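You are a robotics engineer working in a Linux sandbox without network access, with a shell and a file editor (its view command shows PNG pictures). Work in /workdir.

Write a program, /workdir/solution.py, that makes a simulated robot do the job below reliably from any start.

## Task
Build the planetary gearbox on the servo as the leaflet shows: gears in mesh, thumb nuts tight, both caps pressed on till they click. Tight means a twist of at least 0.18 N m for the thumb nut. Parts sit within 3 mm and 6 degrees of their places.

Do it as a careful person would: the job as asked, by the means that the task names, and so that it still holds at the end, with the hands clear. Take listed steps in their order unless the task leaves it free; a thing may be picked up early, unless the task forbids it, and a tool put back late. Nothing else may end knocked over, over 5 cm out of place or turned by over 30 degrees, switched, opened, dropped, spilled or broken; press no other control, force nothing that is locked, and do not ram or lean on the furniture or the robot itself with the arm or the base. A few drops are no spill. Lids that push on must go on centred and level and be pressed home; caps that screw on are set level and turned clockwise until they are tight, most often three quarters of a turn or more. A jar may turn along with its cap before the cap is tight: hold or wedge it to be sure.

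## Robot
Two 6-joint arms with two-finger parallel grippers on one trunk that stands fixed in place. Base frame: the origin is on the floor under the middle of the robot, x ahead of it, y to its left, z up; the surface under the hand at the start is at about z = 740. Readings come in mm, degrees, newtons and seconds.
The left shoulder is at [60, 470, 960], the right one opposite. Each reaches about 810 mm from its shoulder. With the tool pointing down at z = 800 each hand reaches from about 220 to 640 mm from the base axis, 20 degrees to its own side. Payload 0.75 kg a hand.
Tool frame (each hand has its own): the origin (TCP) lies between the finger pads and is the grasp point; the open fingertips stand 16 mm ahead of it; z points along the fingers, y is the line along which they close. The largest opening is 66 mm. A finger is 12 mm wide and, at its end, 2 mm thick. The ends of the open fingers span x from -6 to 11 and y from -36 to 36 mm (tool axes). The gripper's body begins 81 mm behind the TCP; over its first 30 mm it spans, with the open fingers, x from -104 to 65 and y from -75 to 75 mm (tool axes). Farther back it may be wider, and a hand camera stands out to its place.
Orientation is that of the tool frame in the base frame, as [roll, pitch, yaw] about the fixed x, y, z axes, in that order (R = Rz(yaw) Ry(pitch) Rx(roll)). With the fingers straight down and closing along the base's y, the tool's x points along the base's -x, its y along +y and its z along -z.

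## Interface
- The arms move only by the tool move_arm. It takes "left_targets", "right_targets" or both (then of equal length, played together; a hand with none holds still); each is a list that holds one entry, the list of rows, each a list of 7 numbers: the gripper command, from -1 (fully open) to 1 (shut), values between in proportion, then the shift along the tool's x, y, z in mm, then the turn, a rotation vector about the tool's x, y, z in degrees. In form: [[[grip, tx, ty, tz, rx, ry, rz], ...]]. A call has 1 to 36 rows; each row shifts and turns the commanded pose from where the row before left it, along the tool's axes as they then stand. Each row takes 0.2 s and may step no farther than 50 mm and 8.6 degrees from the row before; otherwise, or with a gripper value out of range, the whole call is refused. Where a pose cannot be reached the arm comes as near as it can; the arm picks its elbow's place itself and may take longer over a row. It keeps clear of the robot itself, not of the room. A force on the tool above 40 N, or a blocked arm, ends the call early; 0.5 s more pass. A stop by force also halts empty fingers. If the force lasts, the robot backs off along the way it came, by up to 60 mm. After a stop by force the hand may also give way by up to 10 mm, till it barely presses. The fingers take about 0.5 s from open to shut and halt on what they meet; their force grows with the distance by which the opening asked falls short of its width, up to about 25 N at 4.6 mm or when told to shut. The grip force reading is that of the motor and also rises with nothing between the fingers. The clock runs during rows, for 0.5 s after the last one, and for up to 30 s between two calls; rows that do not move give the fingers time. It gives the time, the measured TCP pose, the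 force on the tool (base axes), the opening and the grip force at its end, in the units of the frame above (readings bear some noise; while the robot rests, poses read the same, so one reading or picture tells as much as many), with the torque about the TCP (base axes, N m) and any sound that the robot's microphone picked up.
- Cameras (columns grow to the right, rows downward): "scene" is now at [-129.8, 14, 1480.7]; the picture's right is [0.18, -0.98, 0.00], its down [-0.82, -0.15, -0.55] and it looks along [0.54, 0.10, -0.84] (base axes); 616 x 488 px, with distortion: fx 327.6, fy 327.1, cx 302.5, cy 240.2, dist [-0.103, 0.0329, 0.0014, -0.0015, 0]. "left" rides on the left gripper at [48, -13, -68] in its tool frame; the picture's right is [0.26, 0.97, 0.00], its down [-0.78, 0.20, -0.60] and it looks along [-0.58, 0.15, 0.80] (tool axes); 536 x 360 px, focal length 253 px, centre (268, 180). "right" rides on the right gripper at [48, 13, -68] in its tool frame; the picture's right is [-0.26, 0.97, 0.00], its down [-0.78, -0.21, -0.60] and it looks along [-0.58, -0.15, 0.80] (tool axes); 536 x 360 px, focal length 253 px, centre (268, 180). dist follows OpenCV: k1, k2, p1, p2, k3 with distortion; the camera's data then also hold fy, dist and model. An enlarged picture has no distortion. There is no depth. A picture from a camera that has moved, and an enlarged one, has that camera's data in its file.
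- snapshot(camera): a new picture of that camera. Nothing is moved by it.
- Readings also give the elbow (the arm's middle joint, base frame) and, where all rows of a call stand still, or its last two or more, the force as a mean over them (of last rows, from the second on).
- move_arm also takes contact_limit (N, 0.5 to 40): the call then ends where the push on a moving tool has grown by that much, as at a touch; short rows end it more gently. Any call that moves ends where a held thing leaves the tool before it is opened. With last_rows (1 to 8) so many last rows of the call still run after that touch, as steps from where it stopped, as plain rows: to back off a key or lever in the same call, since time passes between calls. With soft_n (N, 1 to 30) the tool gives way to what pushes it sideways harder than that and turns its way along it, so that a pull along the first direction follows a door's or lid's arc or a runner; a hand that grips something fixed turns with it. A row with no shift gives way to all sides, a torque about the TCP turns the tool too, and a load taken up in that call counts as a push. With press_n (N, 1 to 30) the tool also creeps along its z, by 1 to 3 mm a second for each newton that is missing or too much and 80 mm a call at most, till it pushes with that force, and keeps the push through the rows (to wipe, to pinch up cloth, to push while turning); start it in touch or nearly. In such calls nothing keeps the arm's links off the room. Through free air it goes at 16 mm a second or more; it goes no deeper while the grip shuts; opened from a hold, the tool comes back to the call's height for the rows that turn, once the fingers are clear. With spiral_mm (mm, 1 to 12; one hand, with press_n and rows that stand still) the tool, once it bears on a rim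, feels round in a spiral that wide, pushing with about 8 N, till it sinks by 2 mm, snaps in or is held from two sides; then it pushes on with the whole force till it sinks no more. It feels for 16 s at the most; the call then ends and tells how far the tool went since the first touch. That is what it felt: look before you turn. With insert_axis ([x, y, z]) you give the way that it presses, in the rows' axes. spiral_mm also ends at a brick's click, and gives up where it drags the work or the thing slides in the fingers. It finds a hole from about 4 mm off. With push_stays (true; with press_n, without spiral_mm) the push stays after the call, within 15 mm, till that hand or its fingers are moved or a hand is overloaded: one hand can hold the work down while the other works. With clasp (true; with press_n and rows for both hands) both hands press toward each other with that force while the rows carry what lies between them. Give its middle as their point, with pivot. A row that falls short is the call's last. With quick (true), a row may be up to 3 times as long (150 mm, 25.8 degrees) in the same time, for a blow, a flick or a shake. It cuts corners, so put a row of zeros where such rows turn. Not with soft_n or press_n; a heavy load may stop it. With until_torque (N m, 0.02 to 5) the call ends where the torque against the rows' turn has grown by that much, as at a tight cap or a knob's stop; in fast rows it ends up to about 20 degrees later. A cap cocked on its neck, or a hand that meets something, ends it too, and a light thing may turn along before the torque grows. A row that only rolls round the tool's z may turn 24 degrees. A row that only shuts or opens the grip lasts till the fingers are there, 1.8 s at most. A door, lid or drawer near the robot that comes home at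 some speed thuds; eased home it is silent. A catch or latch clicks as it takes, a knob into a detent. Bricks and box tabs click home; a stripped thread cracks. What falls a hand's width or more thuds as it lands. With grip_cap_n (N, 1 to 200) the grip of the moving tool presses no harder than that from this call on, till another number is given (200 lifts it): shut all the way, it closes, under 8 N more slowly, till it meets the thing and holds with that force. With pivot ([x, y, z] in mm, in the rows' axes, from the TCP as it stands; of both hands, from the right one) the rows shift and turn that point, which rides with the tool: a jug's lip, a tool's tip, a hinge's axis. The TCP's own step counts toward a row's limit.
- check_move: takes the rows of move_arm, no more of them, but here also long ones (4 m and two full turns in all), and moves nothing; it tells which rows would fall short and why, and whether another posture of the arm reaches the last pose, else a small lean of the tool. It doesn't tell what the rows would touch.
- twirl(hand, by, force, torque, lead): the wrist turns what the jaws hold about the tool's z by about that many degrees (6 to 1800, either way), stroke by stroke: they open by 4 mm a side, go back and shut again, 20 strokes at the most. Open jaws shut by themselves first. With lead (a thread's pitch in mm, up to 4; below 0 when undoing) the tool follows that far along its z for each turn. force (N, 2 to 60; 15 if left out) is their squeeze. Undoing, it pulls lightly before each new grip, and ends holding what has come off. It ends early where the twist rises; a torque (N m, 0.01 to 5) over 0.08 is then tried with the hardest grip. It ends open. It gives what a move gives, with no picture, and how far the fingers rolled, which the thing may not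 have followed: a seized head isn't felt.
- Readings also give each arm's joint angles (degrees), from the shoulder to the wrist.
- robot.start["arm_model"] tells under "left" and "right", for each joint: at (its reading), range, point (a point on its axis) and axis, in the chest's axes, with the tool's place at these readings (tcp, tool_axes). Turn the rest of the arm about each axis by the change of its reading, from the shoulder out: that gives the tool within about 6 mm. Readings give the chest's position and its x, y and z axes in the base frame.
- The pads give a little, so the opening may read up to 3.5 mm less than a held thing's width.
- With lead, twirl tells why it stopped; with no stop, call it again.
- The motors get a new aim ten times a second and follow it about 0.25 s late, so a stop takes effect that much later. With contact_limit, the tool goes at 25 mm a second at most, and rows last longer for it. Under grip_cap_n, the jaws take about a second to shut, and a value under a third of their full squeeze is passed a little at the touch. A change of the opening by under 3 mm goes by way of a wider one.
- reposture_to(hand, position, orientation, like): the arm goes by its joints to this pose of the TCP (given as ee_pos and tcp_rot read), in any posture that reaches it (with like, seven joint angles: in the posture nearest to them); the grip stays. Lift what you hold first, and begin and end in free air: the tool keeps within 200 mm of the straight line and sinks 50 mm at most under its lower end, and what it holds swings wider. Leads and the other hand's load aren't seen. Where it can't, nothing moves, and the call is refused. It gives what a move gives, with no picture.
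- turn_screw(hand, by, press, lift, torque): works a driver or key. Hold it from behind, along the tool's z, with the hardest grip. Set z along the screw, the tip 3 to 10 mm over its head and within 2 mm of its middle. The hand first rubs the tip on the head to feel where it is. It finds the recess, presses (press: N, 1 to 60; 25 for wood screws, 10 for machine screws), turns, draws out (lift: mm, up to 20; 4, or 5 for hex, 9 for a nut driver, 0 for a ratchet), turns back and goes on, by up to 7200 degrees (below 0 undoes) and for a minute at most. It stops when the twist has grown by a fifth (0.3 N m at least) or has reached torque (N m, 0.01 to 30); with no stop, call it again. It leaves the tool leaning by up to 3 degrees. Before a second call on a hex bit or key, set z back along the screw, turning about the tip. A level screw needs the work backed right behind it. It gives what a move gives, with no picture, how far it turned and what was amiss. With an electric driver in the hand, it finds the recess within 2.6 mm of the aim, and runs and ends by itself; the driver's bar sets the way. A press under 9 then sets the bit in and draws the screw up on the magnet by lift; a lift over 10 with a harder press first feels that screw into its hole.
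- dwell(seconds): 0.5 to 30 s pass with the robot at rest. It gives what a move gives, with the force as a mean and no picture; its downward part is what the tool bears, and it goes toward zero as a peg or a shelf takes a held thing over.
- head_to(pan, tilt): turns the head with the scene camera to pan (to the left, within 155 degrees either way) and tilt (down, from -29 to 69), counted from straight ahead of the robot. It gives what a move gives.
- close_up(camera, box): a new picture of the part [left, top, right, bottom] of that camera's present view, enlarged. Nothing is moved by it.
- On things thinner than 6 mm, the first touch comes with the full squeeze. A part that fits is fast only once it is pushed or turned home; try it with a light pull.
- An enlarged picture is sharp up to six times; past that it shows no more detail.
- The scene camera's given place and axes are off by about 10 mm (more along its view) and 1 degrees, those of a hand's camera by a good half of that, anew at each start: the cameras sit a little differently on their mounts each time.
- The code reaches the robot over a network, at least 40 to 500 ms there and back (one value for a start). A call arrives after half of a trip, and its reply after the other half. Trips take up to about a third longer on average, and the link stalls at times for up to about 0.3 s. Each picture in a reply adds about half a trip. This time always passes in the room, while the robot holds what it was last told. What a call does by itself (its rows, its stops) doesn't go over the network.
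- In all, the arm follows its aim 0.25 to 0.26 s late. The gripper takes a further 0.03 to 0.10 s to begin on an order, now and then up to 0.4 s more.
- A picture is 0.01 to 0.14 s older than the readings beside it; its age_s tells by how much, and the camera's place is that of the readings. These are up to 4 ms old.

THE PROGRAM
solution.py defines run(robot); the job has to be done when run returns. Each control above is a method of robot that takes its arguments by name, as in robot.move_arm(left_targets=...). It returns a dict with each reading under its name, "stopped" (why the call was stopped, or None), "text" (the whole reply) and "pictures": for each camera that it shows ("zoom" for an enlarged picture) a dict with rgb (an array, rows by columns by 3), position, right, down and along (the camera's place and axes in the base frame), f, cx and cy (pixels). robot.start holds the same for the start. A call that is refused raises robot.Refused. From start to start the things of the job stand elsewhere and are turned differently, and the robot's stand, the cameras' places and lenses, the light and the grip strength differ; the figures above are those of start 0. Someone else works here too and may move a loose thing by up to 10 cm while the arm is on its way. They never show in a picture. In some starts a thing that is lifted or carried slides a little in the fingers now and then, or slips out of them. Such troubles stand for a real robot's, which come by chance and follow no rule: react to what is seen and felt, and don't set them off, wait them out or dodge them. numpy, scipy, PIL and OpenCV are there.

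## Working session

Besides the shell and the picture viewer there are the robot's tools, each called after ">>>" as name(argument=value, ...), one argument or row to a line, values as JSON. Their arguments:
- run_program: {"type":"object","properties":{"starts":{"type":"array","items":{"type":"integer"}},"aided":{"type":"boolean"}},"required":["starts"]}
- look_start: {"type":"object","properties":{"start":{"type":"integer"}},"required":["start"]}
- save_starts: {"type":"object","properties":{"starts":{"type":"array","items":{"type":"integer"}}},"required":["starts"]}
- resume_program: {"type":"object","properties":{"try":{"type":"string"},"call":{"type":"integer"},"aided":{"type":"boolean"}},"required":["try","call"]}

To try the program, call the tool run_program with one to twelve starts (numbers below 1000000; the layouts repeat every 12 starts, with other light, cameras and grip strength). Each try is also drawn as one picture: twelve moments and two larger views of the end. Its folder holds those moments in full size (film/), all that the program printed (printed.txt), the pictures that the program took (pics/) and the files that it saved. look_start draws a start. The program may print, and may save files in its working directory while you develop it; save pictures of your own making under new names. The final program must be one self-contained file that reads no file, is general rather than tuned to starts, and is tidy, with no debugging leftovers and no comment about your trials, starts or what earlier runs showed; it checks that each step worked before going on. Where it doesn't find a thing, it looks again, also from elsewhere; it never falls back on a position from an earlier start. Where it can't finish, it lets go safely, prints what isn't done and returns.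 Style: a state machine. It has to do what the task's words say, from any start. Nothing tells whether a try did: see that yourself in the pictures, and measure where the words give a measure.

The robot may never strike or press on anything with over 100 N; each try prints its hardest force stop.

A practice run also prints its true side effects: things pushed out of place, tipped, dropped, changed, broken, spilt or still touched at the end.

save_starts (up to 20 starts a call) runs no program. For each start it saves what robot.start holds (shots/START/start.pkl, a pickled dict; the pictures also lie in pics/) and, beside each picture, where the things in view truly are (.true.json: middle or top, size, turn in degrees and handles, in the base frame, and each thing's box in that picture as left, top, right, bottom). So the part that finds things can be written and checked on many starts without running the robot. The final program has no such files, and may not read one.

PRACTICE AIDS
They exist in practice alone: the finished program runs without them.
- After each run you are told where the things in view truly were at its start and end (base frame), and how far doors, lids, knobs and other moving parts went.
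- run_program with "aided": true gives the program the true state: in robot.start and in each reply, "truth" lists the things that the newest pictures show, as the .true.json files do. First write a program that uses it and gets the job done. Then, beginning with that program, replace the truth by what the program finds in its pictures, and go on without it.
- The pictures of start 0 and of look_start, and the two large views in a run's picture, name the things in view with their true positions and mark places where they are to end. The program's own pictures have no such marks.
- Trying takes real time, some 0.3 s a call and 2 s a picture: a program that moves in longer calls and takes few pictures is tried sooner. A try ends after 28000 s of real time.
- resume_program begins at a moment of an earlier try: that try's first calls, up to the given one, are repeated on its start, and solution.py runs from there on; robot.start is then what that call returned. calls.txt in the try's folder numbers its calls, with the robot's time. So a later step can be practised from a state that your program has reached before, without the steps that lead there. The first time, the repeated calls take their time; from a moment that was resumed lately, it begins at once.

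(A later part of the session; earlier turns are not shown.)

```bash
cd /workdir/dev; ls; wc -l src/*; cat src/90_job*
```

```text
base0.py
base1.py
build.py
cal6.pkl
d6.py
debug.py
dm.py
ev.sh
exp
k0.py
lay.py
lg.sh
lib.py
mont.py
pm.py
py.sh
resume.txt
servo_ba.py
servo_ba2.py
src
sub.py
sur6.pkl
t_board.py
t_cal.py
t_clip.py
t_col.py
t_cov.py
t_cy.py
t_far.py
t_fing.py
t_goal.py
t_hand.py
t_kin.py
t_lab.py
t_lab2.py
t_lag.py
t_load.py
t_lying.py
t_noise.py
t_nut.py
t_nutcol.py
t_parts.py
t_plan.py
t_post.py
t_rep.py
t_ring.py
t_ring2.py
t_ring3.py
t_seat.py
t_servo.py
t_set.py
t_stiff.py
t_sur.py
t_sw.py
t_trim.py
v0.py
vis.py
    26 src/00_head.py
    76 src/10_geom.py
   280 src/20_vision.py
   131 src/30_parts.py
   236 src/40_arm.py
    89 src/50_calib.py
   258 src/60_bench.py
   189 src/70_plan.py
   463 src/80_cell.py
   298 src/85_fit.py
   239 src/90_job.py
  2285 total
# ---------------------------------------------------------------- the job

PATIENCE = 12    # so many setbacks with one part end the job


class Job(Fitter):
    """The state machine. Each state is a method `on_<name>` that returns the name of the next one."""

    def __init__(self, robot):
        super().__init__(robot)
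        self.todo = list(SEATS)
        self.faults = []
        self.home = self.goal = self.cramped = self.grasp = self.after_pick = self.yaw = self.height = None
        self.rounds = self.setbacks = self.retries = self.shifts = self.tows = self.twist = 0
        self.brought = False

    def run(self, state="calibrate"):
        while state != "end":
            checkpoint(self, state)  #D
            try:
                state = getattr(self, "on_" + state)()
            except Exception as trouble:
                log("TROUBLE", trouble if isinstance(trouble, Trouble) else _tb.format_exc()) if not isinstance(trouble, Rethink) else log("rethink", trouble)  #D
                state = self.state_after(trouble)
        for fault in self.faults + [f"one {seat.kind.name} is not fitted" for seat in self.todo]:
            print("Not done:", fault)

    def state_after(self, trouble):
        if isinstance(trouble, Rethink) and self.setbacks < PATIENCE:
            return "decide"
        print("Setback:", trouble)
        self.setbacks += 1
        return "recover" if self.setbacks < PATIENCE else "give_up" if self.setbacks < PATIENCE + 4 else "end"

    @property
    def seat(self):
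        return self.todo[0]

    def on_calibrate(self):
        self.calibrate()
        self.home = self.servo.copy()
        return "survey"

    def on_survey(self):
        self.survey()
        return "decide"

    def on_decide(self):
        if not self.todo:
            return "finish"
        kind = self.seat.kind
        self.rounds += 1
        if self.rounds > 40:
            self.setbacks = PATIENCE
            raise Trouble(f"the {kind.name} cannot be taken in a useful way")
        self.goal = self.servo_goal()
        self.reserved = [] if self.goal is None else self.lane(self.goal)
        for arm in self.arms:
            if arm.held:
                ready = arm is self.left and arm.held.kind is kind and arm.held.straight
                return "line_up" if ready and self.goal is None and self.setbacks % 3 != 2 else "land"
        parts = [part for part in self.parts if part.aboard] or self.likeliest(kind)
        direct = [grasp for part in parts if part.kind is kind
                  for grasp in grasps(self.left, part, self.space_round(part), [0])[:1] if grasp.cost < 12 + self.rounds]
        if self.goal is not None and (direct or self.cramped or kind is not ENCODER):
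            blockers = [part for part in self.in_the_way(self.reserved) if part is not self.cramped]
            return self.ferry(blockers) if blockers else "shift"
        if direct:
            self.grasp, self.after_pick = min(direct, key=lambda grasp: grasp.cost - 10 * grasp.part.score), "line_up"
            return "pick"
        return self.ferry(parts) if parts else "search"

    def servo_goal(self):
        """Where the servo has to be slid before the next seat is filled, or None. For the last one it goes back home."""
        foot = self.servo[:3, 3]
        if self.cramped:
            return self.working_place(self.cramped)
        if self.seat.kind is ENCODER:
            home = self.home[:3, 3]
            goal = home + np.r_[polar(max(0, self.left.distance(home) - 570), bearing(self.left.shoulder - home)), 0]
            astray = norm((home - foot)[:2]) > 42 and norm((goal - foot)[:2]) > 15 and self.shifts < 3
            return goal if astray or self.left.distance(foot) > 586 else None
        early = not self.mounted and self.shifts < 2
        if self.stud_reach(foot) > 586 or early and any(self.clearance(part, foot[None])[0] < 82 for part in self.far_parts()):
            return self.working_place() if self.goal is None else self.goal
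        return None

    def ferry(self, parts, needed=True):
        """Sets out to move the first of some parts that can be moved, else to clear the way to one of them.

        A part that is not needed itself, and cannot be moved or may be no part at all, is left out of the plans.
        """
        for part in parts:
            plan = self.plan_ferry(part)
            if plan:
                self.grasp, self.after_pick = plan[1], "land"
                return "pick"
        for part in [part for part in parts if needed or part.score > 0.45]:
            others, barred = self.hindrances(part)
            log("hindrances", part.kind.name, part.middle, [other.kind.name for other in others], barred)  #D
            if barred and not self.cramped:
                self.cramped = part
                return "decide"
            if others and needed:
                return self.ferry(others, False)
            if self.reach(part) > 700 and self.bench.inland(part.middle) > 0 and self.tows < 2 and part.score > 0.45:
                self.goal = self.servo[:3, 3] + np.r_[polar(16, bearing(self.nearer_arm(part.middle).shoulder - part.middle)), 0]
                return "tow"
        if not needed:
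            self.parts.remove(min(parts, key=lambda part: part.score))
            return "decide"
        self.ghosts.append(parts[0])
        raise Trouble(f"the {parts[0].kind.name} cannot be brought within reach")

    def on_search(self):
        """Looks for a part that has been lost or is not yet found: over the bench, on the servo, then from close by."""
        kind, self.lost = self.lost or self.seat.kind, None
        self.survey()
        if sum(part.score > 0.45 for part in self.likeliest(kind)) < self.missing(kind):
            self.hunt(kind)
        if not self.likeliest(self.seat.kind) and not self.sweep(self.seat.kind, (0, -70, 70)[self.setbacks % 3]):
            raise Trouble(f"no {self.seat.kind.name} is to be seen")
        return "decide"

    def on_shift(self):
        goal, self.goal, self.cramped = self.goal, None, None
        self.shifts += 1
        askew = wrap(bearing(self.home[:3, 0]) - bearing(self.servo[:3, 0]), 120)
        self.shift_servo(goal, 0 if self.missing(COVER) else np.clip(askew, -30, 30))
        self.parts = [part for part in self.parts if not part.aboard]
        return "survey"

    def on_tow(self):
        """Draws the board a little nearer, with all that is on it, for a part that is beyond both hands."""
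        goal, self.goal = self.goal, None
        self.tows += 1
        self.shift_servo(goal, with_board=True)
        self.parts = []
        return "survey"

    def on_pick(self):
        log("grasp", self.grasp.arm.side, self.grasp.part.kind.name, self.grasp.part.middle, self.grasp.yaw, self.grasp.tilt, self.grasp.cost, self.after_pick)  #D
        self.pick(self.grasp)
        return self.after_pick

    def on_land(self):
        self.put_down(self.left if self.left.held else self.right)
        return "decide"

    def on_line_up(self):
        self.left.clicked, self.brought, self.twist = False, True, 0
        self.yaw = self.line_up(self.left, self.seat)
        return "start_nut" if self.seat.kind is NUT else "lower"

    def on_lower(self):
        arm, seat = self.left, self.seat
        self.work_down(arm, seat, self.yaw)
        if self.foot(arm)[2] > max(seat.entry - 4, seat.height + 2.5):
            raise Trouble(f"the {seat.kind.name} does not go on")
        self.let_go(arm, seat.kind.waist)
        return "check"

    def on_start_nut(self):
        self.height = self.start_nut(self.left, self.seat, self.yaw, 1.5 * bool(self.setbacks))
        if self.height is None:
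            raise Trouble("the thumb nut does not catch its thread")
        return "screw"

    def on_screw(self):
        arm, seat = self.left, self.seat
        self.twist = self.tighten(arm, seat) if self.run_down(arm, seat, self.height) else 0
        self.let_go(arm, NUT.waist)
        return "check"

    def on_check(self):
        arm, seat = self.left, self.seat
        rise = 0.0 if self.twist >= TIGHT else self.see_seated(arm, seat)
        log(truth("servo"), truth(seat.kind.name))  #D
        if rise is None:
            self.brought, self.lost = False, seat.kind
            raise Trouble(f"the {seat.kind.name} is not on its post")
        self.height = seat.height + rise
        capped = seat.kind in (MAGNET, ENCODER)
        if rise > 2.5 and not (capped and arm.clicked) or capped and not arm.clicked or seat.kind is NUT and self.twist < TIGHT:
            self.retries += 1
            if self.retries < 4:
                return "press" if capped and rise < 7 else "retake"
            self.faults.append(f"one {seat.kind.name} may not be home")
        proof = f"it bore {self.twist:.2f} N m" if seat.kind is NUT else f"{rise:+.1f} mm from its seat"
        print(f"{seat.kind.name} on: {proof}" + ", clicked" * (capped and arm.clicked))
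        self.mounted.append((seat.kind, seat.point()))
        self.todo.pop(0)
        self.rounds = self.setbacks = self.retries = self.shifts = self.twist = 0
        self.brought, self.lost = False, None
        return "decide"

    def on_retake(self):
        self.retake(self.left, self.seat, self.height)
        return "screw" if self.seat.kind is NUT else "lower"

    def on_press(self):
        self.press_cap(self.left, self.seat, self.height)
        return "check"

    def on_recover(self):
        """Gets both hands clear, keeping hold of a part that is still in the fingers."""
        if self.bench is None:
            return "calibrate"
        self.cramped = self.goal = None
        for arm in self.arms:
            self.withdraw(arm)
        self.brought &= not self.left.held and norm(self.left.tool[:2, 3] - self.servo[:2, 3]) < 130
        return "revisit" if self.brought else "search" if self.lost else "survey"

    def on_revisit(self):
        """Goes back over the seat to see whether the part that has left the hand is on it."""
        arm, seat = self.left, self.seat
        self.park(arm)
        self.track_servo()
        arm.grip = 1 - 2 * min(seat.kind.waist + 14, OPEN_WIDTH) / OPEN_WIDTH
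        self.travel(arm, arm.within_reach(arm.stance(place(self.servo, seat.point(max(seat.entry, 80) + 48)))))
        return "check"

    def on_finish(self):
        for arm in self.arms:
            self.park(arm)
        return "end"

    def on_give_up(self):
        for arm in self.arms if self.bench else ():
            self.withdraw(arm)
            if arm.held:
                self.put_down(arm)
            self.park(arm)
        return "end"


def run(robot):
    Job(robot).run()
```

```bash
cd /workdir/dev; cat src/40_arm*
```

```text
# ---------------------------------------------------------------- the arms

TOOL_LENGTH, FOREARM, UPPER_ARM, WRIST_REACH = 199.72, 300.0, np.array([59.5, 0.0, 300.0]), 599.0
FINGERS_DOWN = np.diag([-1.0, 1.0, -1.0])
OPEN_WIDTH, FINGERTIP = 66.0, np.array([0.0, 0.0, 16.0])
JOINT_LOW = np.array([-170, -95, 26, -120, 14, -168.0])
JOINT_HIGH = np.array([170, 69, 165, 120, 122, 168.0])
FRICTION = np.array([0.14, 0, 0.38, 0.18, 0.25, 0.25])    # degrees by which a moving joint trails its command
GIVE = np.array([0, 0.18, 0.28, 0, 0, 0])                 # degrees by which a joint yields to 1 N m
SHOULDER_DROOP, SHOULDER_FRICTION, ELBOW_DROOP = -0.00245, 0.00175, -0.38    # the first two per mm of the wrist's reach


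class Arm:
    """One arm: its kinematics with calibrated errors, its camera, and moves that allow for friction."""

    def __init__(self, robot, side):
        self.robot, self.side = robot, side
        self.sign = -1 if side == "left" else 1
        self.shoulder = np.add(robot.start["chest position"], robot.start["arm_model"][side]["point"][1])
        self.offsets = np.zeros(6)
        self.heading = np.zeros(6)
        self.grip = -1.0
        self.held = None
        self.clicked = self.out_of_step = False
        self._read(robot.start)
        self.command = self.forward(self.joints)
        picture = robot.start["pictures"][side]
        self.camera = Camera(robot, side, picture)
        self.mount = self.stated_mount = inv(self.command) @ camera_pose(picture)

    # kinematics

    def forward(self, joints):
        a, b, c, d, e, f = np.radians(joints)
        axes = about_z(self.sign * a) @ about_y(b)
        elbow = self.shoulder + axes @ UPPER_ARM
        axes = axes @ about_y(c)
        wrist = elbow + FOREARM * axes[:, 2]
        axes = axes @ about_z(self.sign * d) @ about_y(e) @ about_z(self.sign * f)
        return frame(wrist + TOOL_LENGTH * axes[:, 2], axes)

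    def inverse(self, pose):
        """Joint angles for a pose; the arm is stretched out where the pose is too far away."""
        wrist = pose[:3, 3] - TOOL_LENGTH * pose[:3, 2] - self.shoulder
        upper, crook = norm(UPPER_ARM), np.arctan2(UPPER_ARM[0], UPPER_ARM[2])
        bend = np.arccos(np.clip((wrist @ wrist - upper ** 2 - FOREARM ** 2) / (2 * upper * FOREARM), -1, 1))
        swing = np.arctan2(wrist[1], wrist[0])
        lift = (np.arctan2(np.hypot(*wrist[:2]), wrist[2]) - crook
                - np.arctan2(FOREARM * np.sin(bend), upper + FOREARM * np.cos(bend)))
        hand = (about_z(swing) @ about_y(lift + bend + crook)).T @ pose[:3, :3]
        return np.degrees([self.sign * swing, lift, bend + crook, self.sign * np.arctan2(hand[1, 2], hand[0, 2]),
                           np.arccos(np.clip(hand[2, 2], -1, 1)), self.sign * np.arctan2(hand[2, 1], -hand[2, 0])])

    def solve(self, pose):
        """The joint readings at which the tool truly has this pose."""
        return self.inverse(pose) - self.offsets

    def reaches(self, pose, spare=0.0):
        """Whether the joints stay within their ranges; `spare` degrees below zero widen these."""
        joints = self.solve(pose)
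        return bool((joints >= JOINT_LOW + spare).all() and (joints <= JOINT_HIGH - min(spare, 0) / 2).all())

    def within_reach(self, pose):
        """A pose, drawn in toward the shoulder if the arm would be all but stretched there."""
        wrist = pose[:3, 3] - TOOL_LENGTH * pose[:3, 2] - self.shoulder
        excess = np.hypot(*wrist[:2]) - np.sqrt(max(WRIST_REACH ** 2 - wrist[2] ** 2, 0))
        return frame((*polar(-max(excess, 0), bearing(wrist)), 0)) @ pose

    def distance(self, point):
        return np.hypot(*(point[:2] - self.shoulder[:2]))

    def stance(self, point, tilt=0.0, roll=0.0):
        """A tool pose with the fingers down, tilted outward and rolled; at roll 0 the camera is on the near side."""
        swing = bearing(np.asarray(point) - self.shoulder)
        return frame(point, rot("z", swing) @ rot("y", -tilt) @ rot("z", roll) @ FINGERS_DOWN)

    def _attitude(self, pose):
        axes = rot("z", -bearing(pose[:3, 3] - self.shoulder)) @ pose[:3, :3] @ FINGERS_DOWN
        return Rotation.from_matrix(axes).as_euler("XYZ", degrees=True)

    def _with_attitude(self, point, attitude):
        return frame(point, rot("z", bearing(point - self.shoulder)) @ rot("XYZ", attitude) @ FINGERS_DOWN)

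    @property
    def tool(self):
        return self.forward(self.joints + self.offsets)

    # readings

    def _polish(self, joints, pose):
        """Joint angles that agree with a pose reading, which has finer steps than they have."""
        here = self.forward(joints)
        rows = np.array([gap(here, self.forward(joints + 0.01 * unit)) * 100 for unit in np.eye(6)]).T
        return joints + np.linalg.solve(rows.T @ rows + 0.3 * np.eye(6), rows.T @ gap(here, pose))

    def _read(self, reply):
        side = self.side
        pose = frame(reply[side + "_ee_pos"], rot("xyz", reply[side + "_tcp_rot"]))
        self.joints = self._polish(np.delete(reply[side + "_joint angles"], 2), pose)
        self.width = reply[side + "_width"]
        self.force = np.array(reply[side + "_wrist_force"])
        self.twist = self.tool[:3, 2] @ reply[side + "_moment"]
        for sound in re.findall("snap|click|pop", "".join(re.findall("heard:.*", reply["text"]))):
            self.clicked = sound != "pop"
        self.reply = reply

    # moves

    def lead(self, joints):
        """How far the command must lie beyond a joint's angle for it to get there, against weight and friction."""
        reach = 306 * np.sin(np.radians(joints[1] + 11.2)) + FOREARM * np.sin(np.radians(joints[1] + joints[2]))
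        shoulder = reach * (SHOULDER_DROOP + self.heading[1] * SHOULDER_FRICTION)
        return self.heading * FRICTION + [0, shoulder, ELBOW_DROOP, 0, 0, 0]

    def send(self, commands, stride=48.0, **options):
        """Plays commanded poses as rows of at most `stride` mm. Tells whether all of them ran."""
        rows = []
        for command in commands:
            step = gap(self.command, command)
            count = int(max(norm(step[:3]) / stride, norm(step[3:]) / 8.4)) + 1
            for k in range(count, 0, -1):
                step = gap(self.command, command) / k
                rows.append([float(self.grip), *map(float, step)])
                self.command = self.command @ nudge(step)
        return self._play(rows, **options)

    def _play(self, rows, **options):
        for first in range(0, len(rows), 36):
            self._read(self.robot.move_arm(**{self.side + "_targets": [rows[first:first + 36]]}, **options))
            if self.reply["stopped"] or "out of reach" in self.reply["text"]:
                self.heading, self.command, self.out_of_step = np.zeros(6), self.forward(self.joints), True
                return False
        return True

    def follow(self, path, still=0, **options):
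        """Goes through joint readings, leading each joint by the amount that friction holds it back."""
        last, aim, commands = self.joints, self.inverse(self.command), []
        for joints in path:
            moving = np.abs(joints - last) > 0.04
            self.heading = np.where(moving, np.sign(joints - last), self.heading)
            last = np.where(moving, joints, last)
            aim = np.where(moving, joints + self.lead(joints), aim)
            aim[2] = max(aim[2], 15)
            commands.append(self.forward(aim))
        return self.send(commands + commands[-1:] * still, **options)

    def roll(self, degrees, rate=24.0, **options):
        """Turns the hand about its own axis by `rate` degrees a row. Tells whether all rows ran."""
        count = int(abs(degrees) / rate) + 1
        self.command = self.command @ nudge([0, 0, 0, 0, 0, degrees])
        return self._play([[float(self.grip), 0, 0, 0, 0, 0, float(degrees / count)]] * count, **options)

    def press(self, newtons):
        """Pushes straight down on what the tool touches, by bending the joints that bear such a force."""
        levers = np.array([self.tool[2, 3] - self.forward(self.joints + self.offsets + 0.01 * unit)[2, 3] for unit in np.eye(6)])
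        bend = GIVE * newtons * levers / 1000 / np.radians(0.01)
        self.heading[1:3] = 1
        start = self.inverse(self.command)
        goal = np.where(GIVE > 0, self.joints + self.lead(self.joints) + bend, start)
        return self.send([self.forward(start + (goal - start) * share) for share in (0.25, 0.5, 0.75, 1, 1, 1)])

    def line(self, start, goal, step=40.0, turn=7.0):
        """Tool poses along a straight line."""
        first, last = self._attitude(start), self._attitude(goal)
        run = goal[:3, 3] - start[:3, 3]
        count = int(max(norm(run) / step, norm(last - first) / turn)) + 1
        return [self._with_attitude(start[:3, 3] + share * run, first + share * (last - first))
                for share in np.arange(1, count + 1) / count]

    def move(self, *goals, step=40.0, ease=4.0):
        """Goes through free air by straight lines, slowly over the last `ease` mm."""
        stops = [self.tool, *goals]
        if not self.reaches(goals[-1], -9):
            raise Trouble(f"the {self.side} arm cannot get there")
        path = [self.solve(pose) for start, goal in zip(stops, goals) for pose in self.line(start, goal, step)]
        before = path[-2] if len(path) > 1 else self.joints
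        length = max(norm(gap(self.forward(before), self.forward(path[-1])) * [1, 1, 1, 2, 2, 2]), 1e-6)
        if length > 2 * ease:
            path[-1:-1] = [path[-1] + (before - path[-1]) * ease * k / length for k in (1.0, 0.3)]
        if not self.follow(path, still=1):
            raise Trouble(f"the {self.side} arm was stopped on its way")

    def settle(self, goal, across=0.6, along=1.5, tries=6):
        """Corrects small errors until the fingertips are within the given mm of the goal, sideways and in height."""
        if self.out_of_step:
            self.synchronise()
        trims = np.zeros(6)
        for attempt in range(tries):
            miss = place(self.tool, FINGERTIP) - place(goal, FINGERTIP)
            twist = norm(gap(self.tool, goal)[3:])
            log("   settle", miss, twist, self.solve(goal) - self.joints, self.heading.astype(int))  #D
            if max(np.hypot(*miss[:2]) / across, abs(miss[2]) / along, twist / 1.2) < 1 + 0.12 * attempt:
                return
            joints = self._cheapest(goal)
            asked = joints - self.joints
            trims *= (trims * asked > 0) & (np.abs(asked) > 0.04)
            self.follow([joints + trims], still=1, stride=9)
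            short = np.clip(joints - self.joints, -0.5, 0.5)
            trims = np.where(short * asked > 0.6 * np.minimum(asked ** 2, 0.25), np.clip(trims + 0.7 * short, -0.5, 0.5), 0)
        if norm(place(self.tool, FINGERTIP) - place(goal, FINGERTIP)) > across + along + 3:
            raise Trouble(f"the {self.side} hand is held off its aim")

    def _cheapest(self, goal):
        """Joint readings that bring the fingertips to the goal while the wrist, which sticks and slips, stays as it is."""
        joints = self.solve(goal)
        keep = np.abs(joints - self.joints) < [0, 0, 0, 0.45, 0.45, 0.6]
        joints = np.where(keep, self.joints, joints)
        tips = [place(self.forward(joints + self.offsets + 0.01 * unit), FINGERTIP) for unit in np.eye(7, 6, -1)[:4]]
        rows = (np.array(tips[1:]) - tips[0]).T * 100
        joints[:3] += np.linalg.solve(rows.T @ rows + 0.05 * np.eye(3), rows.T @ (place(goal, FINGERTIP) - tips[0]))
        return joints

    def synchronise(self):
        """Makes the commanded pose known again, by naming it outright. For free air only."""
        self.heading, self.out_of_step = np.zeros(6), False
        self.command = command = self.forward(self.joints + self.lead(self.joints))
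        self._read(self.robot.reposture_to(
            hand=self.side, position=command[:3, 3].tolist(), like=self.reply[self.side + "_joint angles"],
            orientation=Rotation.from_matrix(command[:3, :3]).as_euler("xyz", degrees=True).tolist()))

    def relax(self):
        """Takes all push out of the joints, leaving the tool where it is."""
        self.heading = np.zeros(6)
        self.send([self.forward(self.joints + self.lead(self.joints))], stride=9)

    def jaws(self, width, **options):
        """Opens the fingers to a width, or shuts them with width 0."""
        self.grip = 1 - 2 * min(width, OPEN_WIDTH) / OPEN_WIDTH
        self.send([self.command] * 2, **options)

    def look(self, point=None, radius=0.0):
        """A picture from the hand's camera with the fingers left out, enlarged round a ball where one is given."""
        view = self.camera.look(self.tool @ self.mount, point, radius)
        for patch in Fingers(self.width).patches():
            view.blank(place(inv(self.mount), patch), 1.5 * view.f / self.camera.focal)
        return view
```

```bash
cd /workdir/dev; cat src/85_fit*; cat src/30_parts*
```

```text
# ---------------------------------------------------------------- working on the servo

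class Seat:
    """Where a part belongs in the servo's frame, and the height of its foot at which it meets what it goes on."""

    def __init__(self, kind, radius, angle, height, entry):
        self.kind, self.radius, self.angle, self.height, self.entry = kind, radius, angle, height, entry

    def point(self, height=None):
        return np.r_[polar(self.radius, self.angle), self.height if height is None else height]


NUT_PITCH, THREAD_START, ROLL_RANGE = 1.0, 84.5, 160.0
TIGHT, IDLE_TWIST = 0.18, 0.03    # N m: what a nut must bear, and what the wrist reads when it turns freely
PINS, STUDS = (0, 120, 240), (60, 180, 300)
SEATS = ([Seat(RING, 0, 0, PLATE_TOP, CARRIER_TOP)]
         + [Seat(BUSH, PIN_CIRCLE, angle, CARRIER_TOP, PIN_TOP) for angle in PINS]
         + [Seat(PLANET, PIN_CIRCLE, angle, 49.5, PIN_TOP) for angle in PINS]
         + [Seat(SUN, 0, 0, 49.3, SHAFT_TOP), Seat(MAGNET, 0, 0, 80.5, SHAFT_TOP)]
         + [Seat(SLEEVE, STUD_CIRCLE, angle, PLATE_TOP, STUD_TOP) for angle in STUDS]
         + [Seat(COVER, 0, 0, 74.0, STUD_TOP)]
         + [Seat(NUT, STUD_CIRCLE, angle, 78.5, STUD_TOP) for angle in STUDS]
         + [Seat(ENCODER, 0, 0, 85.5, 95.4)])


class Fitter(Cell):
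    """The steps that move the servo and put parts on it."""

    def stud_reach(self, centre):
        """How far the left arm must reach for the farthest stud, with the servo at a place."""
        return max(self.left.distance(centre + self.servo[:3, :3] @ np.r_[polar(STUD_CIRCLE, angle), 0]) for angle in STUDS)

    def lane(self, goal):
        """The discs (centre, radius) that must be free of parts for the servo to slide to a goal and be worked on."""
        return [(point, SERVO_RADIUS - 4) for point in np.linspace(self.servo[:3, 3], goal, 5)[1:]] + [(goal, SERVO_RADIUS + 18)]

    def in_the_way(self, discs):
        return [part for kind in KINDS for part in self.likeliest(kind)
                if any(part.apart(centre) < radius + max(kind.radius, 14) for centre, radius in discs)]

    def clearance(self, part, places):
        """How far the hand can stay from the servo's axis when it takes a part, for some places of the servo."""
        space = Space(self.bench, self.clutter(part))
        options = [grasp for arm in self.arms for grasp in grasps(arm, part, space)]
        sweeps = [grasp.sweep() for grasp in options if grasp.cost < 15 + min(option.cost for option in options)]
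        lows = [points[points[:, 2] < self.bench.top + 98, :2] for points in sweeps]
        return np.max([cdist(places[:, :2], low).min(axis=1) for low in lows] or [np.full(len(places), np.inf)], axis=0)

    def far_parts(self):
        """The parts that only a leaning hand reaches, and which the servo may therefore stand in the way of."""
        return [part for kind in KINDS for part in self.likeliest(kind) if self.reach(part) > 560]

    def working_place(self, cramped=None):
        """A place on the board where the left hand reaches all studs from straight above, and the servo bars no part."""
        foot = self.servo[:3, 3]
        goals = [foot + np.r_[polar(length, angle), 0] for length in range(12, 200, 5) for angle in range(0, 360, 5)]
        goals = np.array([goal for goal in goals if self.bench.inland(goal) > 58 and 470 < self.stud_reach(goal) < 574])
        if not len(goals):
            raise Trouble("the servo has no place within reach")
        costs = norm(goals - foot, axis=1)
        costs += [sum(15 + part.kind.radius for part in self.in_the_way(self.lane(goal))) for goal in goals]
        if cramped:
            costs += 300 * (((goals - foot) @ (cramped.middle - foot) > 0) & (cramped.apart(foot) < 130))
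        unseen = [Part(SLEEVE, frame(foot + np.r_[polar(108, bearing(foot - self.eye[:3, 3]) + angle), 0]))
                  for angle in (-20, 15)]
        for part in self.far_parts() + [cramped] * 2 * bool(cramped) + unseen * (not self.shifts and not self.mounted):
            costs += 5 * np.clip(100 - self.clearance(part, goals), 0, 40)
        return goals[np.argmin(costs)]

    def brace_board(self, arm):
        """Presses the board down with the shut fingers, so that it stays where it is."""
        space, points = self.space(), hand_points(0)
        spots = place(self.bench.board, [(x, y, 12) for x in range(-320, 321, 20) for y in range(-320, 321, 20)])
        poses = [arm.stance(spot, tilt) for spot in spots[self.bench.inland(spots) > 20] for tilt in (0, 15)]
        pose = min((pose for pose in poses if arm.reaches(raised(pose, HOVER), 6)),
                   key=lambda pose: 0.05 * arm.distance(pose[:3, 3]) - min(space.gap_to_things(place(pose, points)), 30))
        arm.grip = 1
        self.travel(arm, raised(pose, 20))
        for height in (2, -1, -4, -7):
            arm.move(raised(pose, height), step=4)
            if arm.force[2] > 14:
                break
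        log("brace", pose[:3, 3], arm.tool[:3, 3], arm.force)  #D

    def shift_servo(self, goal, turn=0.0, with_board=False):
        """Slides the servo to a new place, and turns it, by the stoutest post in its middle: over the board, or with it."""
        height, waist = (98, COVER.waist) if not self.missing(COVER) else (87, SUN.waist) if not self.missing(SUN) else (82, 8)
        lift = 0 if with_board or waist == SUN.waist else 4
        arm, helper = self.left, self.right
        arm.grip = 1 - 2 * (waist + 16) / OPEN_WIDTH
        tilt = 15 if max(arm.distance(goal), arm.distance(self.servo[:3, 3])) > 555 else 0
        self.travel(arm, backed(arm.stance(place(self.servo, (0, 0, height)), tilt), 50))
        self.see_servo(arm, (0, 0, height))
        if not with_board:
            self.brace_board(helper)
        grip = arm.stance(place(self.servo, (0, 0, height)), tilt)
        arm.move(backed(grip, 32))
        arm.settle(backed(grip, 32), 2, 2, 2)
        arm.move(grip, step=8)
        arm.jaws(0)
        start, run = arm.tool, np.r_[goal[:2] - self.servo[:2, 3], 0]
        aim = moved = np.zeros(3)
        while norm(run - moved) > np.clip(0.15 * norm(run), 6, 11) and norm(aim - moved) < 36:
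            more = (run - moved) * (1 + 4 / norm(run - moved))
            more *= min(1, 14 / norm(more)) if aim.any() else 1
            path = [arm.solve(frame(start[:3, 3] + aim + more * share + (0, 0, lift),
                                    rot("z", turn * max(share, aim.any())) @ start[:3, :3]))
                    for share in np.linspace(0, 1, int(norm(more) / 4) + 2)[1:]]
            free = arm.follow(path, still=2)
            aim, moved = aim + more, (arm.tool[:3, 3] - start[:3, 3]) * (1, 1, 0)
            log("drag", run, aim, moved, arm.force)  #D
            if not free:
                break
        log("shifted", run, moved, arm.force, truth("servo"), truth("ring"))  #D
        arm.relax()
        self.servo = frame(moved) @ self.servo @ frame(axes=rot("z", turn))
        arm.jaws(waist + 16)
        arm.move(backed(arm.tool, 50), step=15)
        if not with_board:
            helper.move(raised(helper.tool, 40), step=15)
        self.see_servo(arm, (0, 0, height), 8)

    def tool_at(self, arm, seat, yaw, height):
        """The tool's pose that holds the part's foot at a height over its seat, with the camera on the side `yaw`."""
        load = arm.held
        spin = yaw - bearing(inv(load.pose)[:3, 0])
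        spin = 120 * round(spin / 120) if load.kind is COVER else spin
        return self.servo @ frame(seat.point(height), rot("z", spin)) @ inv(load.pose)

    def best_yaw(self, arm, seat):
        """The side on which the camera sees the seat well, the fingers pass between the posts and the wrist can twist."""
        def cost(yaw):
            pose = self.tool_at(arm, seat, yaw, seat.entry + 12)
            if seat.kind is RING:
                fault = abs(abs(wrap(bearing((inv(self.servo) @ pose)[:3, 3]), 120)) - 37)
            elif seat.kind is NUT:
                fault = 0.05 * abs(wrap(yaw - seat.angle)) + 0.2 * max(0, 80 - arm.solve(pose)[5])
            else:
                fault = 0.2 * abs(wrap(yaw - seat.angle - 180 * (seat.kind is not SLEEVE)) if seat.radius else wrap(yaw, 60))
            return fault + awkwardness(arm, pose) + 0.5 * max(0, abs(arm.solve(pose)[5]) - 138)
        return min(range(-180, 180, 5), key=cost)

    def foot(self, arm):
        """Where the held part's foot is, in the servo's frame."""
        return (inv(self.servo) @ arm.tool @ arm.held.pose)[:3, 3]

    def line_up(self, arm, seat):
        """Brings the held part just over its post. Returns the side of the camera."""
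        yaw = self.best_yaw(arm, seat)
        clear = max(seat.entry, SHAFT_TOP if seat.kind is RING else 0)
        self.travel(arm, self.tool_at(arm, seat, yaw, clear + (30 if seat.kind is NUT else 16)))
        self.see_load(arm)
        if not arm.held.straight:
            raise Rethink(f"the {seat.kind.name} has swung round in the fingers")
        self.see_servo(arm, seat.point(seat.entry))
        for height in sorted({clear + 4, seat.entry + 4}, reverse=True):
            over = self.tool_at(arm, seat, yaw, height)
            arm.move(over, step=5, ease=2)
            arm.settle(over, 0.8 if height == seat.entry + 4 else 2, 1.8)
        return yaw

    def lower(self, arm, seat, yaw, height, stir=0.0, twist=0.0):
        """Lowers the held part toward a height, then stirs it by so many mm and twists it by so many degrees."""
        start = self.foot(arm)[2]
        poses = [self.tool_at(arm, seat, yaw, z) for z in np.linspace(start, height, int(abs(start - height) / 2) + 2)[1:]]
        for angle in range(30, 721, 30) if stir else ():
            swell = min(angle, 720 - angle, 180) / 180
            poses.append(frame((*polar(stir * swell, angle), 0))
                         @ self.tool_at(arm, seat, yaw + twist * np.sin(np.radians(angle / 2)), height))
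        if not arm.follow([arm.solve(pose) for pose in poses], still=2):
            raise Trouble(f"the {seat.kind.name} met something hard")
        log("lower", seat.kind.name, height, stir, "foot", self.foot(arm) - seat.point(0), "lean", lean(arm.tool @ arm.held.pose), arm.force, arm.width)  #D

    def work_down(self, arm, seat, yaw):
        """Lowers the held part by light pushes, and wiggles it where it sticks, till it is down or will go no farther."""
        stuck = 0
        for _ in range(24):
            before = self.foot(arm)[2]
            if before < seat.height + (1.7 if stuck else 0.5) or arm.clicked or stuck > 3:
                return
            aim = max(before - (6 if stuck else 9), seat.height - 3.5)
            self.lower(arm, seat, yaw, aim, 1.2 * stuck, 8 * stuck * (seat.kind in (PLANET, SUN)))
            stuck = stuck + 1 if self.foot(arm)[2] > aim + 2.5 and (not stuck or self.foot(arm)[2] > before - 2) else 0

    def let_go(self, arm, width):
        arm.jaws(width + 8)
        arm.held = None
        arm.move(arm.within_reach(raised(arm.tool, 40)), step=10)

    def retake(self, arm, seat, height):
        """Grips a part that has stayed at a height on its post, with the hand turned as it is."""
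        part = Part(seat.kind, self.servo @ frame(seat.point(height)))
        grasp = Grasp(arm, part, bearing((arm.tool[:3, :3] @ FINGERS_DOWN)[:, 0]), 0)
        arm.jaws(grasp.opening)
        self.close_on(grasp)

    def press_cap(self, arm, seat, height):
        """Pushes a cap home with the shut fingertips, ever harder till it clicks."""
        touch = arm.stance(place(self.servo, seat.point(height + seat.kind.height)) + FINGERTIP) @ frame((-3, 0, 0))
        arm.grip = 1
        self.travel(arm, raised(touch, 22))
        arm.move(raised(touch, 4), step=6)
        arm.settle(raised(touch, 4), 1.2, 2)
        arm.move(raised(touch, -2), step=2)
        for newtons in range(8, 33, 6):
            if not arm.press(newtons) or arm.clicked:
                break
            log("press", newtons, arm.force, gap(touch, arm.tool))  #D
        arm.relax()
        arm.move(arm.within_reach(raised(touch, 34)), step=10)

    def regrip_nut(self, arm, seat, height, roll):
        """Lets go of the nut on its stud, rolls the hand back to a joint angle and grips it anew, centred by a look."""
        arm.relax()
        arm.jaws(NUT.waist + 10)
        arm.held = None
        arm.roll(arm.joints[5] - roll)
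        prior = self.servo @ frame(seat.point(height))
        view = arm.look(place(prior, (0, 0, 7)), 35)
        fit = search(view, NUT.shape, [inv(view.eye) @ prior], doubt([4, 4, 0.6, 0.3, 0.3, 1]), 6)[0]
        shot("nut", view, [(NUT.shape, fit.pose)])  #D
        nut = (view.eye @ fit.pose)[:3, 3]
        log("nut", height, fit.score, nut - prior[:3, 3], truth("servo"), [t for t in truth("nut") if norm(np.subtract(t[1], nut)) < 25])  #D
        if fit.score < 0.4:
            raise Trouble("the thumb nut does not show on its stud")
        self.servo = frame((nut - prior[:3, 3]) * (1, 1, 0)) @ self.servo
        level = rot("z", bearing((arm.tool[:3, :3] @ FINGERS_DOWN)[:, 0])) @ FINGERS_DOWN
        arm.settle(frame(nut + FINGERTIP + (0, 0, 4), level) @ frame((-0.4, 0, 0)), 1.0, 1.3, 4)
        arm.jaws(0)
        if abs(arm.width - NUT.waist) > 5:
            raise Trouble("the fingers missed the thumb nut")

    def stroke(self, arm, seat, height):
        """Turns the gripped nut as far as the wrist goes. Returns its new height and whether it ran freely."""
        start = arm.joints[5]
        free = arm.roll(start + ROLL_RANGE, 24 if height > seat.height + 1.4 else 10, until_torque=0.12)
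        log("stroke", free, start - arm.joints[5], arm.twist, arm.force, arm.width, self.foot(arm) if arm.held else "")  #D
        return max(height - NUT_PITCH * (start - arm.joints[5]) / 360, seat.height), free

    def start_nut(self, arm, seat, yaw, stir):
        """Presses the held nut on its stud and turns it. Returns its height, or None if a light pull lifts it off again."""
        self.lower(arm, seat, yaw, seat.entry - 3, stir)
        arm.press(4)
        log("pressed", self.foot(arm) - seat.point(0), arm.force)  #D
        height, _ = self.stroke(arm, seat, THREAD_START)
        arm.relax()
        start = arm.tool
        arm.follow([arm.solve(raised(start, rise)) for rise in (2, 4, 6, 7)], still=2, stride=9)
        log("pulled", arm.tool[:3, 3] - start[:3, 3], arm.force)  #D
        return height if arm.tool[2, 3] - start[2, 3] < 4.8 else None

    def run_down(self, arm, seat, height):
        """Turns the nut down its stud, stroke by stroke. Tells whether it met its seat."""
        for _ in range(10):
            self.regrip_nut(arm, seat, height, ROLL_RANGE)
            height, free = self.stroke(arm, seat, height)
            if not free and height < seat.height + 1.5:
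                return True
        return False

    def tighten(self, arm, seat):
        """Twists the seated nut with the hardest grip till the fingers slip. Returns a twist that it bore twice."""
        twists = []
        for roll in (20, 100, -60, 60):
            self.regrip_nut(arm, seat, seat.height, roll)
            readings = []
            for _ in range(4):
                if arm.roll(11, 3) and abs(arm.width - NUT.waist) < 5:
                    readings.append(-arm.twist - IDLE_TWIST)
                else:
                    break
            twists.append(sorted(readings + [0, 0])[-2])
            log("tighten", np.array(readings), arm.force, arm.width)  #D
            if len(twists) > 1 and max(twists) > 1.15 * TIGHT:
                break
        arm.relax()
        return max(twists)

    def see_seated(self, arm, seat):
        """How far over its seat the part shows on its post, or None where it does not show there."""
        self.see_servo(arm, seat.point())
        kind = seat.kind
        view = arm.look(place(self.servo, seat.point(seat.height + kind.height / 2)), kind.radius + 20)
        solids = [(x - seat.point()[0], y - seat.point()[1], radius, bottom, top)
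                  for x, y, radius, bottom, top in servo_shape(self.mounted).solids]
        fits = []
        spread, reach = (doubt([6, 6, 2, 3, 3, 1]), 10) if kind is RING else (doubt([0.5, 0.5, 1.5, 0.7, 0.7, 0.5]), 3)
        for height in [seat.height] if kind is RING else np.arange(seat.height - 1.5, seat.entry + 2, 2):
            blockers = [(x, y, r, low - height, high - height) for x, y, r, low, high in solids]
            shape = Shape(kind.bodies, blockers, kind.shape.spacing)
            fits += search(view, shape, [inv(view.eye) @ self.servo @ frame(seat.point(height))], spread, reach, 2)
        fit = max(fits, key=lambda fit: fit.evidence)
        offset = (inv(self.servo) @ view.eye @ fit.pose)[:3, 3] - seat.point()
        shot("seated", view, [(shape, fit.pose)], kind=kind.name, servo=self.servo)  #D
        log("seated", kind.name, fit.score, fit.evidence, likeness(view, kind, fit.pose), offset, lean(view.eye @ fit.pose))  #D
        shows = fit.score > 0.43 and likeness(view, kind, fit.pose) > 0.15
        in_line = norm(offset[:2]) < (2.2 if kind is RING else 3.5) and lean(view.eye @ fit.pose) < 2.8
        return offset[2] if shows and in_line else None
# ---------------------------------------------------------------- the kit

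PLATE_TOP, CARRIER_TOP, PIN_TOP, SHAFT_TOP, STUD_TOP = 44.0, 48.0, 72.0, 90.0, 86.0
SERVO_RADIUS, PIN_CIRCLE, STUD_CIRCLE = 74.0, 30.0, 64.0


def bore(radius, height):
    return [(radius + 0.85, height, 0.6, 0.6, 0), (radius, height - 0.85, 1, 0.6, 0), (radius, 0, 0, 0, 0)]


def post(radius, foot, top):
    return [(radius + 5, foot, 0, 0, 0), (radius, foot, 0, 0.5, 1), (radius, top - 1.3, 1, 0, 0),
            (radius - 1.3, top, 1, 0, 0), (0, top, 0, 0, 0)]


def gear(height, hole):
    return [(0, 0, 0, 0, 0), (hole + 0.4, 0, 0, 1, 0), (11.7, 0, 0, 0, 0), (12.5, 0.75, 0.4, 0, 0), (12.5, 11.45, 0, 0.4, 0),
            (11.7, 12.25, 0.5, 0.5, 0), (9.97, 12.25, 0, 0.6, 1), (9.97, height - 0.75, 1, 0.6, 0),
            (9.25, height, 1, 0.6, 0)] + bore(hole, height)


def cap(radius, height, edge, dot, hole):
    return [(0, 0, 0, 0, 0), (hole, 0, 0, 1, 0), (radius - edge, 0, 1, 0, 0), (radius, edge, 1, 0, 1),
            (radius, height - edge, 1, 0.6, 0), (radius - edge, height, 1, 0, 0), (dot, height, 0, 1, 0), (0, height, 0, 0, 0)]


class Kind:
    """One kind of part.

    `drums` (radius, bottom, top) make up its bulk. `waist` is the width that is gripped, with the fingertips
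    `hold` above its foot. `lying` are the tilts at which it rests on its side. `colour` holds one or more sets of
    ranges of hue, saturation and brightness, within which the share `vivid` of it lies. `pieces` are the convex
    pieces of it that hide what lies behind, where those are not its drums.
    """

    def __init__(self, name, count, drums, waist, hold, lying, colour, vivid, profile, extras=(), pieces=None):
        self.name, self.count, self.drums, self.waist, self.hold = name, count, drums, waist, hold
        self.lying, self.colour, self.vivid = lying, colour, vivid
        self.radius, _, self.height = np.max(drums, axis=0)
        self.steady = 0.65 * bearing((0.45 * self.height, drums[0][0]))    # let go at this lean, it drops on its foot
        bulk = [drum((radius, bottom), (radius, top)) for radius, bottom, top in drums]
        self.hull, self.pieces = np.vstack(bulk), pieces or bulk
        self.bodies = [(0, 0, profile)] + list(extras)
        self.shape = Shape(self.bodies, spacing=0.5 if self.radius < 30 else 1.2)


TABLE_COLOUR = (162, 202, 0.14, 0.6, 0.3, 9)
BLACK = (-40, 320, 0, 0.22, 0, 0.55, -40, 320, 0, 0.36, 0, 0.26, -40, 320, 0, 0.5, 0, 0.17, -40, 320, 0, 0.8, 0, 0.1)
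DARK, GREY = (-40, 320, 0, 0.6, 0, 0.4), (-40, 320, 0, 0.35, 0, 9)
WHITE = (-40, 320, 0, 0.07, 0.5, 9, -40, 20, 0, 0.15, 0.5, 9, 80, 320, 0, 0.15, 0.5, 9)
# the face of a thumb nut on its rim mirrors the board or the table
STEEL = WHITE, WHITE + (10, 70, 0, 0.42, 0.2, 0.85), WHITE + (160, 205, 0, 0.26, 0.3, 9)

RING = Kind("ring gear", 1, [(54.5, 0, 17.5)], 12, 6, [], (203, 235, 0.4, 1, 0.15, 9), 0.7, [
    (48, 0, 0, 0, 0), (54.5, 0, 1, 0, 1), (54.5, 17.3, 1, 1, 0), (47.9, 17.3, 0.3, 0.3, 0), (47.8, 16, 0, 0, 0)],
    pieces=[np.array([[*polar(radius, angle + edge), z] for radius in (44, 54.5) for edge in (0, 15) for z in (0, 17.5)])
            for angle in range(0, 360, 15)])
BUSH = Kind("flanged bush", 3, [(9, 0, 1.5), (6, 0, 22)], 12, 10, [98], (27, 100, 0.5, 1, 0.12, 1.1), 0.6, [
    (0, 0, 0, 0, 0), (4.6, 0, 0, 1, 0), (8.95, 0, 0.6, 0, 0), (8.95, 1.5, 1, 0.6, 0), (5.93, 1.5, 0, 0.6, 1),
    (5.93, 22, 1, 0.6, 0), (4.2, 22, 1, 0.3, 0), (4.2, 0, 0, 0, 0)])
PLANET = Kind("planet gear", 3, [(17, 2, 11), (10, 0, 22)], 20, 14.5, [90, 122], (12, 33, 0.56, 1, 0.2, 9), 0.8,
              gear(22, 6.2))
SUN = Kind("sun gear", 1, [(17, 2, 11), (10, 0, 31)], 20, 20, [90, 109], (42, 68, 0.55, 1, 0.4, 9), 0.8,
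           gear(31, 4.2))
MAGNET = Kind("magnet cap", 1, [(9, 0, 13.8)], 18, 3.5, [90], (-20, 11, 0.3, 1, 0.25, 9), 0.75,
              cap(8.93, 13.8, 0.5, 4, 4.2))
SLEEVE = Kind("spacer sleeve", 3, [(7.5, 0, 30)], 15, 19, [90], BLACK, 0.85, [
    (0, 0, 0, 0, 0), (4.15, 0, 0, 0.6, 0), (7.5, 0, 1, 1, 1), (7.5, 30, 1, 1, 0), (4.15, 30, 0.6, 0.6, 0),
    (3.3, 29.1, 0, 0, 0)])
COVER = Kind("cover", 1, [(74, 0, 4.5), (18, 4.5, 21.4)], 36, 8, [], DARK, 0.7, [
    (0, 4.4, 0, 0, 0), (73.8, 4.4, 0, 0, 0), (73.8, 4.5, 1, 1, 0), (72.1, 4.5, 0, 0.7, 0), (17.9, 4.5, 0, 1, 1),
    (17.9, 21.3, 1, 1, 0), (11.1, 21.3, 1, 0.5, 0), (11.1, 0, 0, 0, 0)],
    extras=[(*polar(STUD_CIRCLE, angle), [(9, 4.5, 0, 0, 0), (6.7, 4.5, 0, 1, 0), (4, 4.5, 0, 1, 0), (0, 4.5, 0, 0, 0)])
            for angle in (60, 180, 300)],
    pieces=[drum((18, 4.5), (18, 21.4))])
NUT = Kind("thumb nut", 3, [(7, 0, 5), (13, 5, 14)], 26, 4.5, [45, 90], WHITE, 0.8, [
    (0, 0, 0, 0, 0), (3.7, 0, 0, 1, 0), (7, 0, 1, 1, 0.5), (7, 5, 0, 0.5, 0), (13.03, 5, 1, 0.6, 1),
    (13.03, 14, 1, 1, 0)] + bore(3.3, 14))
ENCODER = Kind("encoder cap", 1, [(22, 0, 17)], 44, 5, [90], (105, 160, 0.3, 1, 0.15, 9), 0.75,
               cap(21.9, 17, 1, 9.1, 18.2))
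KINDS = [RING, BUSH, PLANET, SUN, MAGNET, SLEEVE, COVER, NUT, ENCODER]


def servo_shape(mounted=()):
    """The servo with the parts (kind, position) that sit on it."""
    kinds = [kind for kind, _ in mounted]
    bodies = [(0, 0, [(0, 38.1, 0, 0, 0), (74, 38.1, 1, 0, 0), (73.65, PLATE_TOP, 1, 1, 0), (0, PLATE_TOP, 0, 0, 0)]),
              (0, 0, post(3.95, 49.3, SHAFT_TOP))]
    if RING not in kinds:
        bodies.append((0, 0, [(60, PLATE_TOP, 0, 0, 0), (47.1, PLATE_TOP, 0, 0.5, 0), (47.1, 46, 1, 1, 0),
                              (45.1, CARRIER_TOP, 1, 0, 0), (0, CARRIER_TOP, 0, 0, 0)]))
    bodies += [(*polar(PIN_CIRCLE, angle), post(3.95, CARRIER_TOP, PIN_TOP)) for angle in (0, 120, 240)]
    bodies += [(*polar(STUD_CIRCLE, angle), post(2.95, PLATE_TOP, STUD_TOP)) for angle in (60, 180, 300)]
    bodies += [(x + dx, y + dy, np.array(profile) + [0, z, 0, 0, 0])
               for kind, (x, y, z) in mounted for dx, dy, profile in kind.bodies]
    shape = Shape(bodies, spacing=1.0)
    if RING in kinds:
        shape.solids = [solid for solid in shape.solids if solid[2] != RING.radius]
        shape.solids += [(*polar(49, angle), 5.5, PLATE_TOP, 61) for angle in range(0, 360, 8)]
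    return shape


class Fingers:
    """The outline of both fingers in the tool's frame, at a given opening."""

    def __init__(self, width):
        self.half = max(width, 0) / 2

    def corners(self, side, back):
        """The four corners of a finger's cross-section, so far back from its tip."""
        inner = self.half + 0.1 * back
        outer = self.half + 2 + 0.43 * back
        far, near = -1.85 - 0.355 * back, 7.93 + 0.195 * back
        return np.array([[x, side * y, 16 - back] for x in (far, near) for y in (inner, outer)])

    def edges(self, eye):
        share = np.linspace(0.06, 0.94, 30)[:, None]
        lines = []
        for side in (-1, 1):
            tip = self.corners(side, 0)
            lines += [(tip[0], tip[2]), (tip[0], self.corners(side, 45)[0]), (tip[3], self.corners(side, 22)[3])]
        points = np.concatenate([a + share * (b - a) for a, b in lines])
        tangents = np.repeat([(b - a) / norm(b - a) for a, b in lines], len(share), axis=0)
        return points, tangents, np.ones(len(points))

    def patches(self):
        """Convex pieces that cover the fingers as the hand's camera sees them."""
        for side in (-1, 1):
            yield np.vstack([self.corners(side, 0), self.corners(side, 62)])
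            yield np.array([[x, side * y, z] for x, z in ((16, -16), (-10, -16), (24, -34), (24, -46), (-20, -46))
                            for y in (self.half + 7, self.half + 45)])
```

```bash
cd /workdir; ls; ls tries 2>/dev/null | tail -15; grep -n "held off" -r --include=printed.txt . | grep 033_ | head
```

```text
dev
pics
runs
shots
solution.py
start0
./runs/033_start225/printed.txt:12:Setback: the left hand is held off its aim
./runs/033_start224/printed.txt:13:Setback: the left hand is held off its aim
./runs/033_start217/printed.txt:8:Setback: the left hand is held off its aim
```

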